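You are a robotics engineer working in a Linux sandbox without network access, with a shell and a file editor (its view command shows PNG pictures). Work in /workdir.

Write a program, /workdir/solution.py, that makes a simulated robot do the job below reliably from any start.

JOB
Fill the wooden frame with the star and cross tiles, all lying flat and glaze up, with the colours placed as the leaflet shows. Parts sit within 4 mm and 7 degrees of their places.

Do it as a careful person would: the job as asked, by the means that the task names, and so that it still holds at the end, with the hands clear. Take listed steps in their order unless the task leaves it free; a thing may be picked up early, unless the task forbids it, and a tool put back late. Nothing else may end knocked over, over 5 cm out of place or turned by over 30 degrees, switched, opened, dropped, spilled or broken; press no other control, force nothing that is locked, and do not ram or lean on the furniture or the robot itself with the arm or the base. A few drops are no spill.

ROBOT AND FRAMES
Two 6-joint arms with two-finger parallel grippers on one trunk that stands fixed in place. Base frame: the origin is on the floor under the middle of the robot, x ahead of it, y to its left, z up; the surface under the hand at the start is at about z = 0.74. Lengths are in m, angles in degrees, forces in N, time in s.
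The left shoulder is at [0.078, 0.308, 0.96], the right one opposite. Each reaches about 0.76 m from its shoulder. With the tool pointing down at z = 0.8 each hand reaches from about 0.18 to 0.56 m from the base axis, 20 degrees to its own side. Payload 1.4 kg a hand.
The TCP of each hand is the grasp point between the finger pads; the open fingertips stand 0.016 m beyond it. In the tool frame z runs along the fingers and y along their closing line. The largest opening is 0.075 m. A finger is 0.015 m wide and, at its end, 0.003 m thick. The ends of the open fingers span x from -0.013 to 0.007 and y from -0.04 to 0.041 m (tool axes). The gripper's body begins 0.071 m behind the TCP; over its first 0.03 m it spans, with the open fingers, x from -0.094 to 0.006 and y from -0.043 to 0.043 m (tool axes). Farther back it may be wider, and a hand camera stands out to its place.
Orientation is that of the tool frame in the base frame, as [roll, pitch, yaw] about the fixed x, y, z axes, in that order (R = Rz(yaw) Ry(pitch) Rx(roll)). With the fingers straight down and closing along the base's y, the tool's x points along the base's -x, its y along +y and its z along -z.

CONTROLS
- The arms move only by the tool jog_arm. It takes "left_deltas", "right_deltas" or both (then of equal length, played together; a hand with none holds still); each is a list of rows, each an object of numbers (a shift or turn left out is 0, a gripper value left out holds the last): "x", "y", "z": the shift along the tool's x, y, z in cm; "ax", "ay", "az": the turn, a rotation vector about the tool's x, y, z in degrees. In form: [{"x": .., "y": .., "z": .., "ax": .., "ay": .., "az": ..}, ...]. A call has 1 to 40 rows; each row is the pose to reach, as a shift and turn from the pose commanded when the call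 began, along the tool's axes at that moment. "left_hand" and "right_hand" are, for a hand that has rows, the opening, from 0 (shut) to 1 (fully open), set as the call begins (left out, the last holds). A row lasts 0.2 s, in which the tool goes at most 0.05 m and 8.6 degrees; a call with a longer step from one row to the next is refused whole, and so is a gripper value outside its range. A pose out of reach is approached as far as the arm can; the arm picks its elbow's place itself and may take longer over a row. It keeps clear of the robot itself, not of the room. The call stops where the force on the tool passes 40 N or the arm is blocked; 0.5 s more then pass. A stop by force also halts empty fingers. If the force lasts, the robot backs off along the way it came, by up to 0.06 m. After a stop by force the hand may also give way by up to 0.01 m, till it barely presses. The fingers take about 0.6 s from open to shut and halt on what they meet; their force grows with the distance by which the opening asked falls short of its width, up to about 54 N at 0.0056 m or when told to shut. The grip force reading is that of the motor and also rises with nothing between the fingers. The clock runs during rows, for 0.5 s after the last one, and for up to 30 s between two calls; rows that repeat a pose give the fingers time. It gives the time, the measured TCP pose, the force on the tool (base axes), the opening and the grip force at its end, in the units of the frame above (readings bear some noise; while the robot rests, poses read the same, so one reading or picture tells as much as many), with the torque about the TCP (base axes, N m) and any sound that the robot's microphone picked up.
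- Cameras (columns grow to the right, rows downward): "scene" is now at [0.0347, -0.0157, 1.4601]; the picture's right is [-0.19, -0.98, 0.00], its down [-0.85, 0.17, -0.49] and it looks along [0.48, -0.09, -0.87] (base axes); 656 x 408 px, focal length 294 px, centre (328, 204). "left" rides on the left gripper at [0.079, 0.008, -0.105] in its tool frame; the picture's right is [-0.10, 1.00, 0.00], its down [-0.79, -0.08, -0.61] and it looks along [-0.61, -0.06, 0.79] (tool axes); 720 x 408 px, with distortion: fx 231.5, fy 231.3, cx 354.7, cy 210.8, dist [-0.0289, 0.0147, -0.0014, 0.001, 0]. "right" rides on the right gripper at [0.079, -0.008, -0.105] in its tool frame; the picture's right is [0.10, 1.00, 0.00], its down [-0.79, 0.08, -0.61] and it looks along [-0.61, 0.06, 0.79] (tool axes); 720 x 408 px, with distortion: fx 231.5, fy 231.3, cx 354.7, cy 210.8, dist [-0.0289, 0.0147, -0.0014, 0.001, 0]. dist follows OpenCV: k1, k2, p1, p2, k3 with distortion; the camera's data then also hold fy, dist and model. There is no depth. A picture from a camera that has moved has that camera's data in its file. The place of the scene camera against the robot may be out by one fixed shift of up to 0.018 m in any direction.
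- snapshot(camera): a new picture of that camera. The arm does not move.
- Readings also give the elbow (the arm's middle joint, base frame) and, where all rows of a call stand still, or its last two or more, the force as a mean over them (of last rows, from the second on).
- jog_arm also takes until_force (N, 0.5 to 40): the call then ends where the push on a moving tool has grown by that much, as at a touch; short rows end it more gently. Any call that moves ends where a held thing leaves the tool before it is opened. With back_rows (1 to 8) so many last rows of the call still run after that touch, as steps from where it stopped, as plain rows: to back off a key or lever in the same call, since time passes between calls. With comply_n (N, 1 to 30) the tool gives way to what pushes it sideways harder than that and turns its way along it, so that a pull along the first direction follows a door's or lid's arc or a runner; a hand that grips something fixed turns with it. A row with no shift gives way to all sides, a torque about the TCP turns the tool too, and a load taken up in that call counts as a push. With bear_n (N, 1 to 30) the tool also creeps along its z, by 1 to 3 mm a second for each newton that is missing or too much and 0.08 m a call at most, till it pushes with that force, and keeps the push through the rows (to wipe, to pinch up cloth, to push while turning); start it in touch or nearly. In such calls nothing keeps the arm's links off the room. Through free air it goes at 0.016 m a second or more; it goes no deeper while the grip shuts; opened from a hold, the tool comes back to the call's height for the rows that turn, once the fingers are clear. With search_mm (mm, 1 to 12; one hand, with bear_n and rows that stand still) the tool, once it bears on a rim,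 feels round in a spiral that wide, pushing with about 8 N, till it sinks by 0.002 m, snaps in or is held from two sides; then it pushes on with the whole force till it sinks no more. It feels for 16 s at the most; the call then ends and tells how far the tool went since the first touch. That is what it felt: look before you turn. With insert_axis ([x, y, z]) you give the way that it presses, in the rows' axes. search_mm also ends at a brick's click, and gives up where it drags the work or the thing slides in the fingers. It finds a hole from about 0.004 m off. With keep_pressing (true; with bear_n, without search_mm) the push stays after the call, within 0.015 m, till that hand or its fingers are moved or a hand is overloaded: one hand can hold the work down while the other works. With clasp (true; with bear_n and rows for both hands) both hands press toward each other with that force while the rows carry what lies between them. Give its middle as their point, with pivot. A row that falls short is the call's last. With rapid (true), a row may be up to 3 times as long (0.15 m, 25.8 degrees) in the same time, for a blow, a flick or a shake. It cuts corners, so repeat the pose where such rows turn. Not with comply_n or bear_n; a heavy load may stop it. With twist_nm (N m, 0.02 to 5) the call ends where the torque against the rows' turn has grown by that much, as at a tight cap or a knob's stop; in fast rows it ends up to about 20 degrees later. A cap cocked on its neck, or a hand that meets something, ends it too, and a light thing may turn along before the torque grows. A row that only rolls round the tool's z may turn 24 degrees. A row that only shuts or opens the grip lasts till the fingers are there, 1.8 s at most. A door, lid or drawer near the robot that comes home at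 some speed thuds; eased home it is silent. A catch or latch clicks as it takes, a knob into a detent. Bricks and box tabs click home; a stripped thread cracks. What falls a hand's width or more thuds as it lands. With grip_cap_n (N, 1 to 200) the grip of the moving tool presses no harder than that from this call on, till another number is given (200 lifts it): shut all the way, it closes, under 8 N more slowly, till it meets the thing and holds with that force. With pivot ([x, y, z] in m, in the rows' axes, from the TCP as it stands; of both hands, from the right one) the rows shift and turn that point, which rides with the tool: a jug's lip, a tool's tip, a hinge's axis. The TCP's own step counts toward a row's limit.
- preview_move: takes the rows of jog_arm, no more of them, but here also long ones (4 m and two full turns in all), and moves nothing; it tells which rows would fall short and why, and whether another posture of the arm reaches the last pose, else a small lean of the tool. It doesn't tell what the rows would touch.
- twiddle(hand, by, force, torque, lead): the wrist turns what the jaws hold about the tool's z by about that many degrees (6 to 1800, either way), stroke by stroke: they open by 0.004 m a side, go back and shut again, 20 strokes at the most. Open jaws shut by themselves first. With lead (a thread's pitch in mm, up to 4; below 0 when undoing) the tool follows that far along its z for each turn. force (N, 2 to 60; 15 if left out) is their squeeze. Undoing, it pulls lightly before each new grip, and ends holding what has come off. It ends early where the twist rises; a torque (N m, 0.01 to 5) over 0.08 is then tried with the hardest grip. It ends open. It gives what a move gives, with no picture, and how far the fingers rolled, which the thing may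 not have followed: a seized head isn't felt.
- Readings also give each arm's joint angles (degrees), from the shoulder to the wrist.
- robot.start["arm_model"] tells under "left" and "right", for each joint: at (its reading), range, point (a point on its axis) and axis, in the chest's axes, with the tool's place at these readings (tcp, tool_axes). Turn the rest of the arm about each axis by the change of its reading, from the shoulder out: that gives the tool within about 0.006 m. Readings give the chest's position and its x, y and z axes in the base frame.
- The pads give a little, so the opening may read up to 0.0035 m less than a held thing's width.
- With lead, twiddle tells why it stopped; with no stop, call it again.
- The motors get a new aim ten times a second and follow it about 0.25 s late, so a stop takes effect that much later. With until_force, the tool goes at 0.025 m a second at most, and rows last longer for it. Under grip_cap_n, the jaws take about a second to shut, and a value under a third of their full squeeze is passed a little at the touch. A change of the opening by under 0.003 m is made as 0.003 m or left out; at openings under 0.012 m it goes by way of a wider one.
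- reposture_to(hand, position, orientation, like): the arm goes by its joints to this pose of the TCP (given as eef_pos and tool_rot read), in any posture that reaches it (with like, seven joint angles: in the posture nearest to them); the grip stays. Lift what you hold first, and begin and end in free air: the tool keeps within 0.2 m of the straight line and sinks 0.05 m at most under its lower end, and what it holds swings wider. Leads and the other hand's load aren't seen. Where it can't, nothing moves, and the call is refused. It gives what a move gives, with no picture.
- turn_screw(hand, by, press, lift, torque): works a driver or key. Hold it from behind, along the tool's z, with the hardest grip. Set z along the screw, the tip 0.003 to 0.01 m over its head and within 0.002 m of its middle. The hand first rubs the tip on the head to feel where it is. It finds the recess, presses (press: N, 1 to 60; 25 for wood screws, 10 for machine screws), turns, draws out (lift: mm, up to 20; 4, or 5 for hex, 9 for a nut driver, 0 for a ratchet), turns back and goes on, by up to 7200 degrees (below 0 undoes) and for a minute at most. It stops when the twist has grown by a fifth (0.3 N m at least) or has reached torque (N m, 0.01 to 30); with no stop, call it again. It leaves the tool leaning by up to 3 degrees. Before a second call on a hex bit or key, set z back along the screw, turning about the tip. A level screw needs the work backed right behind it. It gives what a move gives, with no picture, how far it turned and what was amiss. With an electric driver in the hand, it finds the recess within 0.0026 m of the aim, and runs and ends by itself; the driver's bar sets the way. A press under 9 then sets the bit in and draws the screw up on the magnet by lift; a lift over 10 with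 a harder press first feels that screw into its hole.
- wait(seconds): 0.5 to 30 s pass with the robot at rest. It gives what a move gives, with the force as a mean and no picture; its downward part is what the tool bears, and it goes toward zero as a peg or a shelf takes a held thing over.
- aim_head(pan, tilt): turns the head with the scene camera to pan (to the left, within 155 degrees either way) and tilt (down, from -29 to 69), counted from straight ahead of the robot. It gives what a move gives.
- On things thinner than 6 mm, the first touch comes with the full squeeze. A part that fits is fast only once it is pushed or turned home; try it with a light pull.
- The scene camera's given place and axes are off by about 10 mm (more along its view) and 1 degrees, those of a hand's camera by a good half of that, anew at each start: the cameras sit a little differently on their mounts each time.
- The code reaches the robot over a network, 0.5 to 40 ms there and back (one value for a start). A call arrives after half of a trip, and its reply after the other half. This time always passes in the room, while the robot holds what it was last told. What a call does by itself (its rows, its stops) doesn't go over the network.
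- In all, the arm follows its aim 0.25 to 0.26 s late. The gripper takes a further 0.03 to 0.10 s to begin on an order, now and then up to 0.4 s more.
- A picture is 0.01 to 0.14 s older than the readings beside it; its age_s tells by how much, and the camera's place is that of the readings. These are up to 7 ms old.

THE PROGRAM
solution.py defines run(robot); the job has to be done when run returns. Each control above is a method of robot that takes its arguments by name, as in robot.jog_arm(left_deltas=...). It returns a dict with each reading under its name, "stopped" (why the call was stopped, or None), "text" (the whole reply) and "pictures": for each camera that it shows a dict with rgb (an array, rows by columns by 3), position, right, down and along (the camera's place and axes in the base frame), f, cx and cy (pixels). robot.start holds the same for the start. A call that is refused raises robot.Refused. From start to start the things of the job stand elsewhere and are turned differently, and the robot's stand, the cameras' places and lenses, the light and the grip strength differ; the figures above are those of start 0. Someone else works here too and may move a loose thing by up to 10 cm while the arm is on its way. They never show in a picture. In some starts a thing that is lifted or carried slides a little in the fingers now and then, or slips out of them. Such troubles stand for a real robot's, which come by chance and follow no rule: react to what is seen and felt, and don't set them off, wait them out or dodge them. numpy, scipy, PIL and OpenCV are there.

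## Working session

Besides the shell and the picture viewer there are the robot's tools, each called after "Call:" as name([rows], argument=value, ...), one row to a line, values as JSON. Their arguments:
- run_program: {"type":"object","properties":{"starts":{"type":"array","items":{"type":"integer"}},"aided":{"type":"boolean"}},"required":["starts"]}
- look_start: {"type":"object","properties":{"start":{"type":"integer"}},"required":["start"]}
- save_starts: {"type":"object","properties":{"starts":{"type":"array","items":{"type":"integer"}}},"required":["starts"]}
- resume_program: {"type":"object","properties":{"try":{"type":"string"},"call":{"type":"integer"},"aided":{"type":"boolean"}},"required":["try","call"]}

Start 0 reads:
clock: 0.0
left_eef_pos: [0.2858, 0.4241, 1.0041]
left_tool_rot: [179.9, -0.9, -179.5]
left_ft_force: [0.3, 0.7, -0.2]
left_ft_torque: [0.02, -0.02, 0.01]
left_opening: 0.0749
left_grasp_force: 0.0
left_joint angles: [-24.5, 6.3, 0.0, 92.6, 81.9, 90.5, -24.0]
left_elbow: [0.105, 0.3199, 1.2221]
right_eef_pos: [0.3412, -0.1966, 0.9623]
right_tool_rot: [179.4, 0.0, -179.6]
right_ft_force: [0.2, 1.2, -0.4]
right_ft_torque: [0.03, 0.0, -0.03]
right_opening: 0.0749
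right_grasp_force: 0.1
right_joint angles: [17.5, 15.1, 0.0, 91.5, 73.3, 89.4, 17.0]
right_elbow: [0.1439, -0.273, 1.215]
chest position: [0.0002, -0.0002, 0.96]
chest axes: [[1.0, -0.0004, 0.0], [0.0004, 1.0, 0.0], [0.0, 0.0, 1.0]]
head pan, tilt: [-11.0, 60.6]
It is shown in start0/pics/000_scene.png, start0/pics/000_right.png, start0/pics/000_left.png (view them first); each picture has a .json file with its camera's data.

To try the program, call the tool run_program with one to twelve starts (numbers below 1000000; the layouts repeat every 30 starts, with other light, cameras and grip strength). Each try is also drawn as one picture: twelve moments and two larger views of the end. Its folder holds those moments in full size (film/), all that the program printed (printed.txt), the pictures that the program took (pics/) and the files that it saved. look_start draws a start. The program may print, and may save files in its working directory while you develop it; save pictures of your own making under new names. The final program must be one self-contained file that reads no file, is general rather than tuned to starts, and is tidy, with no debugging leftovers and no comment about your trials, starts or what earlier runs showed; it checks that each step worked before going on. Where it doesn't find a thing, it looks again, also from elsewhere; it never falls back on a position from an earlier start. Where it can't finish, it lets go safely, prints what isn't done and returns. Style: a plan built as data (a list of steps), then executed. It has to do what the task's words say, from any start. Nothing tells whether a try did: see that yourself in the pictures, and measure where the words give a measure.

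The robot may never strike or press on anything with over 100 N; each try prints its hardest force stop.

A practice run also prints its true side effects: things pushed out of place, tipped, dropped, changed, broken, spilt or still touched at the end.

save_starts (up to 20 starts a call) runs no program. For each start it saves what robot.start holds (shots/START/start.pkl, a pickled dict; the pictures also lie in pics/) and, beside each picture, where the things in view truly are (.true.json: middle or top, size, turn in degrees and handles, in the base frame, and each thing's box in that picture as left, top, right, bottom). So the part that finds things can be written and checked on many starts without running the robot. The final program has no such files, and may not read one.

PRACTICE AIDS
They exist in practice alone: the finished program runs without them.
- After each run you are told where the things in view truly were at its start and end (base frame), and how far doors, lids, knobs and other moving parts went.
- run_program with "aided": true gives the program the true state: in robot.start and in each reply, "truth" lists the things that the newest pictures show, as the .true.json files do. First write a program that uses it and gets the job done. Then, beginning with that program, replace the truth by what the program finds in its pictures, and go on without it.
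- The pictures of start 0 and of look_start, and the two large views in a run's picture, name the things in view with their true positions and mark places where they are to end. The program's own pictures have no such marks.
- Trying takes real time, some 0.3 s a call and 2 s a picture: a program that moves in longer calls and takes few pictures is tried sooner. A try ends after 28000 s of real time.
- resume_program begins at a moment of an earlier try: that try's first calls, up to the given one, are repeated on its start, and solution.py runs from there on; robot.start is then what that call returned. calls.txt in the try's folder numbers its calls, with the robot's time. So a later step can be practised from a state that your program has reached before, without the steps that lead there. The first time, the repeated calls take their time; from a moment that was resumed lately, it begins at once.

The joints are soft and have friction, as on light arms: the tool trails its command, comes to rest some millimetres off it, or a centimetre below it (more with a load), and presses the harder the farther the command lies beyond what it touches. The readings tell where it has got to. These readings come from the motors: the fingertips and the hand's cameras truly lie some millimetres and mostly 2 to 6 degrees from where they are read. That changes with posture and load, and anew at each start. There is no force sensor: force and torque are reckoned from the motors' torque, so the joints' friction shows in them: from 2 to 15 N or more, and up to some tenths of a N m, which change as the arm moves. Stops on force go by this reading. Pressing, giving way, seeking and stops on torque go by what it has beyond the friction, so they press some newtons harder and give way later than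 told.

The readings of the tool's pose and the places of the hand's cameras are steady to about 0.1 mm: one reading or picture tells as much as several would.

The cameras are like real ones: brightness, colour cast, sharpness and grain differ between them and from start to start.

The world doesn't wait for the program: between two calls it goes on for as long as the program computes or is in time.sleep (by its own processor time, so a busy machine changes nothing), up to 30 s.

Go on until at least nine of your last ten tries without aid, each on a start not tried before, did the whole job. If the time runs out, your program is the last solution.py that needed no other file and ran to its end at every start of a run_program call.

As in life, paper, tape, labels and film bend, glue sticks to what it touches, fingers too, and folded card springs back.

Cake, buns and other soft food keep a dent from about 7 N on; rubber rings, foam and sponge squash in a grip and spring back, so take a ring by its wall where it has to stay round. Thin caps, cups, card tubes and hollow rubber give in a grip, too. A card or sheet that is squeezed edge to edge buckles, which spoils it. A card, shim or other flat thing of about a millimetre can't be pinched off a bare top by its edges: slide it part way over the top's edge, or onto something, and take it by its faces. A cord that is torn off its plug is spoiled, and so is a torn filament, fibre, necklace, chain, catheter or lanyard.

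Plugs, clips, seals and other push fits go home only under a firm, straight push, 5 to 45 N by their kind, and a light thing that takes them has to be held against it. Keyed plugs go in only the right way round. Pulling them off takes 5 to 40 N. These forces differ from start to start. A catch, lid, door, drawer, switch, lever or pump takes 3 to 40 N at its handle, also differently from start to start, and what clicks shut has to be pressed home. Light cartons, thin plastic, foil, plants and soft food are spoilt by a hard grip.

```bash
cd /workdir; ls -laR . | head -50; cat start0/pics/*.json; nproc; free -g; python3 -c "import cv2, scipy, numpy; print(cv2.__version__, scipy.__version__, numpy.__version__)"; pip list 2>/dev/null
```

```text
.:
total 16
drwxr-xr-x  4 agent agent 4096 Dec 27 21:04 .
drwxr-xr-x 22 root  root  4096 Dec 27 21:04 ..
drwxr-xr-x  2 agent agent 4096 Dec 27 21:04 pics
drwxr-xr-x  3 agent agent 4096 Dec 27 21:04 start0

./pics:
total 8
drwxr-xr-x 2 agent agent 4096 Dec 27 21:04 .
drwxr-xr-x 4 agent agent 4096 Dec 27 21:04 ..

./start0:
total 12
drwxr-xr-x 3 agent agent 4096 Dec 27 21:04 .
drwxr-xr-x 4 agent agent 4096 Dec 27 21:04 ..
drwxr-xr-x 2 agent agent 4096 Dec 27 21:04 pics

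./start0/pics:
total 1292
drwxr-xr-x 2 agent agent   4096 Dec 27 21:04 .
drwxr-xr-x 3 agent agent   4096 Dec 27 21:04 ..
-rw-r--r-- 1 agent agent    275 Jan  1  1970 000_left.json
-rw-r--r-- 1 agent agent 439685 Jan  1  1970 000_left.png
-rw-r--r-- 1 agent agent    276 Jan  1  1970 000_right.json
-rw-r--r-- 1 agent agent 436965 Jan  1  1970 000_right.png
-rw-r--r-- 1 agent agent    198 Jan  1  1970 000_scene.json
-rw-r--r-- 1 agent agent 421218 Jan  1  1970 000_scene.png
{"position": [0.2083, 0.4309, 1.11], "right": [0.0898, 0.9959, 0.0016], "down": [0.7962, -0.0727, 0.6007], "along": [0.5983, -0.0527, -0.7995], "f": 231.5, "cx": 354.7, "cy": 210.8, "fy": 231.3, "dist": [-0.0289, 0.0147, -0.0014, 0.001, 0], "model": "radial", "age_s": 0.046}{"position": [0.2624, -0.2055, 1.067], "right": [-0.1041, 0.9945, 0.0109], "down": [0.7854, 0.0755, 0.6144], "along": [0.6102, 0.0726, -0.7889], "f": 231.5, "cx": 354.7, "cy": 210.8, "fy": 231.3, "dist": [-0.0289, 0.0147, -0.0014, 0.001, 0], "model": "radial", "age_s": 0.027}{"position": [0.0347, -0.0157, 1.4601], "right": [-0.1914, -0.9815, 0.0], "down": [-0.8549, 0.1667, -0.4913], "along": [0.4823, -0.094, -0.871], "f": 293.5, "cx": 328.0, "cy": 204.0, "age_s": 0.016}2
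               total        used        free      shared  buff/cache   available
Mem:               3           0           3           0           0           3
Swap:              0           0           0
4.12.0 1.16.1 2.3.5
```

View /workdir/start0/pics/000_scene.png

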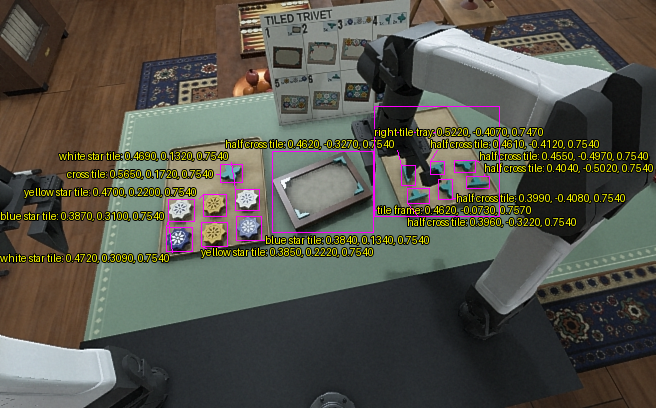

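View /workdir/start0/pics/000_right.png

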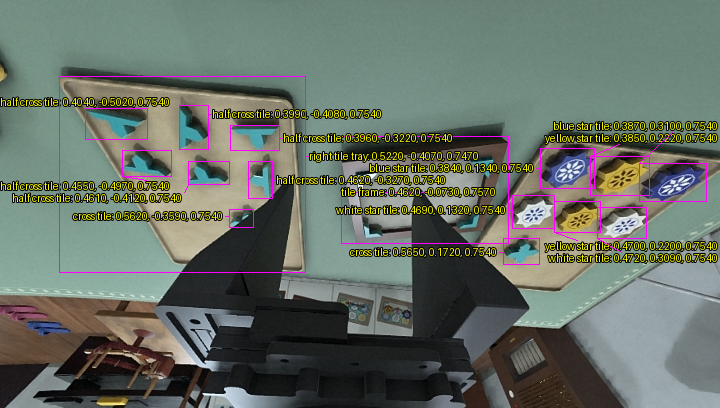

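View /workdir/start0/pics/000_left.png

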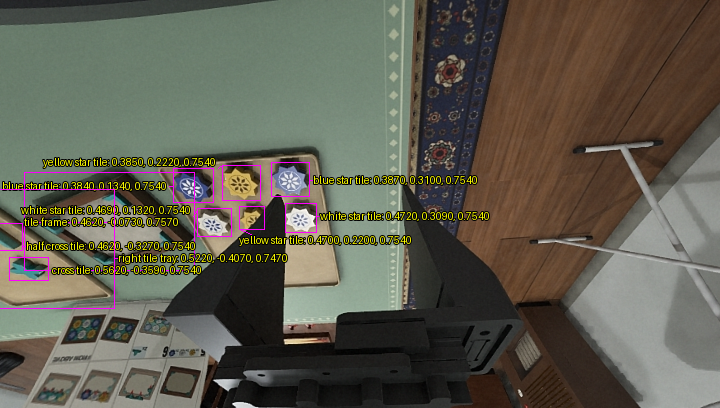

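Call:
save_starts(starts=[0,1,2,3,4,5,6,7,8,9,10,11,12,13,14,15,16,17,18,19])

```text
shots/0: start.pkl, pics/000_scene.true.json, pics/000_right.true.json, pics/000_left.true.json
shots/1: start.pkl, pics/000_scene.true.json, pics/000_right.true.json, pics/000_left.true.json
shots/2: start.pkl, pics/000_scene.true.json, pics/000_right.true.json, pics/000_left.true.json
shots/3: start.pkl, pics/000_scene.true.json, pics/000_right.true.json, pics/000_left.true.json
shots/4: start.pkl, pics/000_scene.true.json, pics/000_right.true.json, pics/000_left.true.json
shots/5: start.pkl, pics/000_scene.true.json, pics/000_right.true.json, pics/000_left.true.json
shots/6: start.pkl, pics/000_scene.true.json, pics/000_right.true.json, pics/000_left.true.json
shots/7: start.pkl, pics/000_scene.true.json, pics/000_right.true.json, pics/000_left.true.json
shots/8: start.pkl, pics/000_scene.true.json, pics/000_right.true.json, pics/000_left.true.json
shots/9: start.pkl, pics/000_scene.true.json, pics/000_right.true.json, pics/000_left.true.json
shots/10: start.pkl, pics/000_scene.true.json, pics/000_right.true.json, pics/000_left.true.json
shots/11: start.pkl, pics/000_scene.true.json, pics/000_right.true.json, pics/000_left.true.json
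shots/12: start.pkl, pics/000_scene.true.json, pics/000_right.true.json, pics/000_left.true.json
shots/13: start.pkl, pics/000_scene.true.json, pics/000_right.true.json, pics/000_left.true.json
shots/14: start.pkl, pics/000_scene.true.json, pics/000_right.true.json, pics/000_left.true.json
shots/15: start.pkl, pics/000_scene.true.json, pics/000_right.true.json, pics/000_left.true.json
shots/16: start.pkl, pics/000_scene.true.json, pics/000_right.true.json, pics/000_left.true.json
shots/17: start.pkl, pics/000_scene.true.json, pics/000_right.true.json, pics/000_left.true.json
shots/18: start.pkl, pics/000_scene.true.json, pics/000_right.true.json, pics/000_left.true.json
shots/19: start.pkl, pics/000_scene.true.json, pics/000_right.true.json, pics/000_left.true.json
```

Call:
look_start(start=1)

```text
clock: 0.0
left_eef_pos: [0.2993, 0.1523, 0.9918]
left_tool_rot: [179.6, 0.8, 179.6]
left_ft_force: [-0.1, -0.7, -0.7]
left_ft_torque: [-0.02, -0.02, 0.0]
left_opening: 0.075
left_grasp_force: 0.0
left_joint angles: [27.9, 9.9, 0.0, 90.9, 78.6, 90.7, 27.5]
left_elbow: [0.118, 0.2689, 1.22]
right_eef_pos: [0.3005, -0.1445, 0.9627]
right_tool_rot: [179.3, 0.0, -179.8]
right_ft_force: [0.4, 0.7, -0.4]
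right_ft_torque: [-0.05, -0.01, 0.0]
right_opening: 0.075
right_grasp_force: 0.1
right_joint angles: [28.4, 11.2, 0.0, 96.2, 72.3, 89.4, 28.2]
right_elbow: [0.1229, -0.266, 1.2189]
chest position: [-0.0, 0.0, 0.96]
chest axes: [[1.0, -0.0004, 0.0], [0.0004, 1.0, 0.0], [0.0, 0.0, 1.0]]
head pan, tilt: [7.8, 59.7]
pictures: runs/002_start1/pics/000_scene.png, runs/002_start1/pics/000_right.png, runs/002_start1/pics/000_left.png
```

```bash
cd /workdir; ls -R shots/0 runs; cat shots/0/pics/000_scene.true.json; echo; python3 -c "
import pickle
d=pickle.load(open('shots/0/start.pkl','rb'))
for k,v in d.items():
    if k=='pictures':
        for c,p in v.items(): print(c,{a:(b if a!='rgb' else b.shape) for a,b in p.items()})
    else: print(k,':',v)
"
```

```text
runs:
002_start1

runs/002_start1:
pics

runs/002_start1/pics:
000_left.json
000_left.png
000_right.json
000_right.png
000_scene.json
000_scene.png

shots/0:
pics
start.pkl

shots/0/pics:
000_left.json
000_left.png
000_left.true.json
000_right.json
000_right.png
000_right.true.json
000_scene.json
000_scene.png
000_scene.true.json
{"time_s": 0.0, "things": [{"name": "tile frame", "centre": [0.462, -0.073, 0.757], "size": [0.229, 0.165, 0.035], "yaw": -75.0, "tilt": 0, "foot_top_z": [0.74, 0.775], "box": [272, 151, 373, 232]}, {"name": "blue star tile", "centre": [0.384, 0.134, 0.754], "size": [0.063, 0.063, 0.017], "yaw": -91.0, "tilt": 0, "foot_top_z": [0.746, 0.763], "box": [236, 216, 261, 240]}, {"name": "yellow star tile", "centre": [0.47, 0.22, 0.754], "size": [0.063, 0.063, 0.017], "yaw": -65.0, "tilt": 0, "foot_top_z": [0.746, 0.763], "box": [203, 194, 226, 216]}, {"name": "cross tile", "centre": [0.565, 0.172, 0.754], "size": [0.063, 0.063, 0.017], "yaw": -71.0, "tilt": 0, "foot_top_z": [0.746, 0.763], "box":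 [220, 164, 242, 182]}, {"name": "yellow star tile", "centre": [0.385, 0.222, 0.754], "size": [0.063, 0.063, 0.017], "yaw": -52.0, "tilt": 0, "foot_top_z": [0.746, 0.763], "box": [201, 222, 227, 246]}, {"name": "white star tile", "centre": [0.469, 0.132, 0.754], "size": [0.063, 0.063, 0.017], "yaw": -39.0, "tilt": 0, "foot_top_z": [0.746, 0.763], "box": [235, 189, 259, 210]}, {"name": "white star tile", "centre": [0.472, 0.309, 0.754], "size": [0.063, 0.063, 0.017], "yaw": -78.0, "tilt": 0, "foot_top_z": [0.746, 0.763], "box": [168, 199, 194, 221]}, {"name": "blue star tile", "centre": [0.387, 0.31, 0.754], "size": [0.063, 0.063, 0.017], "yaw": -26.0, "tilt": 0, "foot_top_z": [0.746, 0.763], "box": [166, 227, 192, 251]}, {"name": "half cross tile", "centre": [0.396, -0.322, 0.754], "size": [0.062, 0.031, 0.017], "yaw": -83.0, "tilt": 0, "foot_top_z": [0.746, 0.763], "box": [407, 188, 429, 203]}, {"name": "cross tile", "centre": [0.562, -0.359, 0.754], "size": [0.063, 0.063, 0.017], "yaw": -98.0, "tilt": 0, "foot_top_z": [0.746, 0.763]}, {"name": "half cross tile", "centre": [0.404, -0.502, 0.754], "size": [0.062, 0.031, 0.017], "yaw": -96.0, "tilt": 0, "foot_top_z": [0.746, 0.763], "box": [466, 176, 489, 188]}, {"name": "half cross tile", "centre": [0.399, -0.408, 0.754], "size": [0.062, 0.031, 0.017], "yaw": -18.0, "tilt": 0, "foot_top_z": [0.746, 0.763], "box": [438, 179, 452, 199]}, {"name": "half cross tile", "centre": [0.455, -0.497, 0.754], "size": [0.062, 0.031, 0.017], "yaw": 87.0, "tilt": 0, "foot_top_z": [0.746, 0.763], "box": [454, 160, 475, 172]}, {"name": "half cross tile", "centre": [0.461, -0.412, 0.754], "size": [0.062, 0.031, 0.017], "yaw": 102.0, "tilt": 0, "foot_top_z": [0.746, 0.763], "box": [430, 161, 444, 174]}, {"name": "half cross tile", "centre":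 [0.462, -0.327, 0.754], "size": [0.062, 0.031, 0.017], "yaw": 177.0, "tilt": 0, "foot_top_z": [0.746, 0.763], "box": [401, 165, 415, 185]}, {"name": "right tile tray", "centre": [0.522, -0.407, 0.747], "size": [0.28, 0.35, 0.014], "yaw": -88.0, "tilt": 0, "foot_top_z": [0.74, 0.754], "box": [374, 106, 499, 216]}]}
stopped : None
text : clock: 0.0
left_eef_pos: [0.2858, 0.4241, 1.0041]
left_tool_rot: [179.9, -0.9, -179.5]
left_ft_force: [0.3, 0.7, -0.2]
left_ft_torque: [0.02, -0.02, 0.01]
left_opening: 0.0749
left_grasp_force: 0.0
left_joint angles: [-24.5, 6.3, 0.0, 92.6, 81.9, 90.5, -24.0]
left_elbow: [0.105, 0.3199, 1.2221]
right_eef_pos: [0.3412, -0.1966, 0.9623]
right_tool_rot: [179.4, 0.0, -179.6]
right_ft_force: [0.2, 1.2, -0.4]
right_ft_torque: [0.03, 0.0, -0.03]
right_opening: 0.0749
right_grasp_force: 0.1
right_joint angles: [17.5, 15.1, 0.0, 91.5, 73.3, 89.4, 17.0]
right_elbow: [0.1439, -0.273, 1.215]
chest position: [0.0002, -0.0002, 0.96]
chest axes: [[1.0, -0.0004, 0.0], [0.0004, 1.0, 0.0], [0.0, 0.0, 1.0]]
head pan, tilt: [-11.0, 60.6]
clock : 0.0
left_eef_pos : [0.2858, 0.4241, 1.0041]
left_tool_rot : [179.9, -0.9, -179.5]
left_ft_force : [0.3, 0.7, -0.2]
left_ft_torque : [0.02, -0.02, 0.01]
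left_opening : 0.0749
left_grasp_force : 0.0
left_joint angles : [-24.5, 6.3, 0.0, 92.6, 81.9, 90.5, -24.0]
left_elbow : [0.105, 0.3199, 1.2221]
right_eef_pos : [0.3412, -0.1966, 0.9623]
right_tool_rot : [179.4, 0.0, -179.6]
right_ft_force : [0.2, 1.2, -0.4]
right_ft_torque : [0.03, 0.0, -0.03]
right_opening : 0.0749
right_grasp_force : 0.1
right_joint angles : [17.5, 15.1, 0.0, 91.5, 73.3, 89.4, 17.0]
right_elbow : [0.1439, -0.273, 1.215]
chest position : [0.0002, -0.0002, 0.96]
chest axes : [[1.0, -0.0004, 0.0], [0.0004, 1.0, 0.0], [0.0, 0.0, 1.0]]
head pan, tilt : [-11.0, 60.6]
scene {'position': array([ 0.0347, -0.0157,  1.4601]), 'right': array([-0.1914, -0.9815,  0.    ]), 'down': array([-0.8549,  0.1667, -0.4913]), 'along': array([ 0.4823, -0.094 , -0.871 ]), 'f': 293.5, 'cx': 328.0, 'cy': 204.0, 'age_s': 0.016, 'rgb': (408, 656, 3)}
right {'position': array([ 0.2624, -0.2055,  1.067 ]), 'right': array([-0.1041,  0.9945,  0.0109]), 'down': array([0.7854, 0.0755, 0.6144]), 'along': array([ 0.6102,  0.0726, -0.7889]), 'f': 231.5, 'cx': 354.7, 'cy': 210.8, 'fy': 231.3, 'dist': array([-0.0289,  0.0147, -0.0014,  0.001 ,  0.    ]), 'model': 'radial', 'age_s': 0.027, 'rgb': (408, 720, 3)}
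left {'position': array([0.2083, 0.4309, 1.11  ]), 'right': array([0.0898, 0.9959, 0.0016]), 'down': array([ 0.7962, -0.0727,  0.6007]), 'along': array([ 0.5983, -0.0527, -0.7995]), 'f': 231.5, 'cx': 354.7, 'cy': 210.8, 'fy': 231.3, 'dist': array([-0.0289,  0.0147, -0.0014,  0.001 ,  0.    ]), 'model': 'radial', 'age_s': 0.046, 'rgb': (408, 720, 3)}
arm_model : {'left': {'at': [-24.55, 6.27, 0.0, 92.62, 81.86, 90.47, -24.03], 'range': [[-148.0, 173.0], [-88.0, 118.0], [0.0, 0.0], [2.0, 175.0], [-88.0, 88.0], [2.0, 178.0], [-118.0, 118.0]], 'point': [[0.06, 0.3, -0.0409], [0.0782, 0.3083, 0.0], [0.0782, 0.3083, 0.0], [0.1044, 0.3203, 0.2624], [0.3331, 0.4247, 0.2838], [0.3681, 0.4407, 0.2093], [0.3316, 0.4244, 0.1745]], 'axis': [[0.0, 0.0, -1.0], [-0.4154, 0.9096, 0.0], [0.0, 0.0, 0.0], [-0.4154, 0.9096, 0.0], [-0.4154, 0.9096, 0.0], [0.9096, 0.4154, -0.0132], [0.0154, -0.0019, 0.9999]], 'slides': [False, False, False, False, False, False, False], 'tcp': [0.2856, 0.4242, 0.0442], 'tool_axes': [[-0.9998, -0.009, 0.0154], [-0.009, 1.0, 0.0021], [-0.0154, 0.0019, -0.9999]]}, 'right': {'at': [17.47, 15.05, 0.0, 91.48, 73.26, 89.45, 17.05], 'range': [[-148.0, 173.0], [-88.0, 118.0], [0.0, 0.0], [2.0, 175.0], [-88.0, 88.0], [2.0, 178.0], [-118.0, 118.0]], 'point': [[0.06, -0.3, -0.0409], [0.0791, -0.294, 0.0], [0.0791, -0.294, 0.0], [0.1445, -0.2734, 0.2549], [0.3848, -0.1978, 0.2427], [0.4227, -0.1859, 0.1689], [0.3851, -0.1973, 0.1334]], 'axis': [[0.0, 0.0, 1.0], [-0.3002, 0.9539, 0.0], [0.0, 0.0, 0.0], [-0.3002, 0.9539, 0.0], [-0.3002, 0.9539, 0.0], [-0.9539, -0.3002, -0.0037], [0.0006, 0.0103, -0.9999]], 'slides': [False, False, False, False, False, False, False], 'tcp': [0.3412, -0.1963, 0.0024], 'tool_axes': [[-1.0, -0.0074, -0.0007], [-0.0074, 0.9999, 0.0103], [0.0006, 0.0103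, -0.9999]]}}
```

Call:
save_starts(starts=[20,21,22,23,24,25,26,27,28,29])

```text
shots/20: start.pkl, pics/000_scene.true.json, pics/000_right.true.json, pics/000_left.true.json
shots/21: start.pkl, pics/000_scene.true.json, pics/000_right.true.json, pics/000_left.true.json
shots/22: start.pkl, pics/000_scene.true.json, pics/000_right.true.json, pics/000_left.true.json
shots/23: start.pkl, pics/000_scene.true.json, pics/000_right.true.json, pics/000_left.true.json
shots/24: start.pkl, pics/000_scene.true.json, pics/000_right.true.json, pics/000_left.true.json
shots/25: start.pkl, pics/000_scene.true.json, pics/000_right.true.json, pics/000_left.true.json
shots/26: start.pkl, pics/000_scene.true.json, pics/000_right.true.json, pics/000_left.true.json
shots/27: start.pkl, pics/000_scene.true.json, pics/000_right.true.json, pics/000_left.true.json
shots/28: start.pkl, pics/000_scene.true.json, pics/000_right.true.json, pics/000_left.true.json
shots/29: start.pkl, pics/000_scene.true.json, pics/000_right.true.json, pics/000_left.true.json
```

View /workdir/runs/002_start1/pics/000_scene.png

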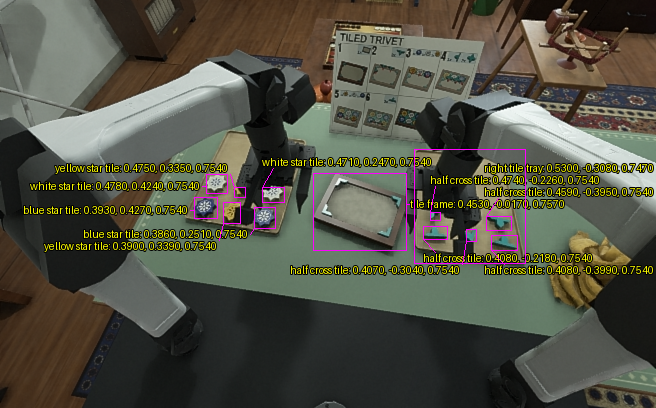

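```bash
cd /workdir; mkdir -p dev; cat > dev/mont.py <<'E'
import pickle, cv2, numpy as np
ims=[]
for s in range(30):
    d=pickle.load(open(f'shots/{s}/start.pkl','rb'))
    im=d['pictures']['scene']['rgb'][:,:,::-1].copy()
    cv2.putText(im,str(s),(5,25),0,0.9,(0,255,255),2)
    ims.append(im)
for k in range(3):
    sub=ims[k*10:k*10+10]+[np.zeros_like(ims[0])]*2
    cv2.imwrite(f'dev/m{k}.png',np.vstack([np.hstack(sub[i*3:i*3+3]) for i in range(4)]))
d=pickle.load(open(f'shots/1/start.pkl','rb'))
im=d['pictures']['scene']['rgb'][:,:,::-1]
cv2.imwrite('dev/a.png',cv2.resize(im[10:270,180:530],None,fx=4,fy=4,interpolation=cv2.INTER_CUBIC))
E
python3 dev/mont.py; python3 - <<'E'
import json,glob
for s in range(30):
    th={}
    for f in glob.glob(f'/workdir/shots/{s}/pics/*.true.json'):
        for t in json.load(open(f))['things']:
            th[(t['name'],tuple(t['centre']))]=t
    from collections import Counter
    print(s,dict(Counter(k[0] for k in th)))
    for k,t in th.items():
        if 'tile' not in k[0] or 'frame' in k[0] or 'tray' in k[0]: print('    ',t['name'],t['centre'],t['size'],t['yaw'],t['foot_top_z'])
E
```

```text
0 {'tile frame': 1, 'blue star tile': 2, 'yellow star tile': 2, 'cross tile': 2, 'white star tile': 2, 'half cross tile': 6, 'right tile tray': 1}
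     tile frame [0.462, -0.073, 0.757] [0.229, 0.165, 0.035] -75.0 [0.74, 0.775]
     right tile tray [0.522, -0.407, 0.747] [0.28, 0.35, 0.014] -88.0 [0.74, 0.754]
1 {'tile frame': 1, 'blue star tile': 2, 'yellow star tile': 2, 'cross tile': 2, 'white star tile': 2, 'half cross tile': 6, 'right tile tray': 1}
     tile frame [0.453, -0.017, 0.757] [0.229, 0.165, 0.035] -104.0 [0.74, 0.775]
     right tile tray [0.53, -0.308, 0.747] [0.28, 0.35, 0.014] -90.0 [0.74, 0.754]
2 {'tile frame': 1, 'blue star tile': 2, 'yellow star tile': 2, 'cross tile': 2, 'white star tile': 2, 'half cross tile': 6, 'yellow t-shirt': 1}
     tile frame [0.542, -0.117, 0.757] [0.229, 0.165, 0.035] -98.0 [0.74, 0.775]Traceback (most recent call last):
  File "<stdin>", line 10, in <module>
KeyError: 'size'
```

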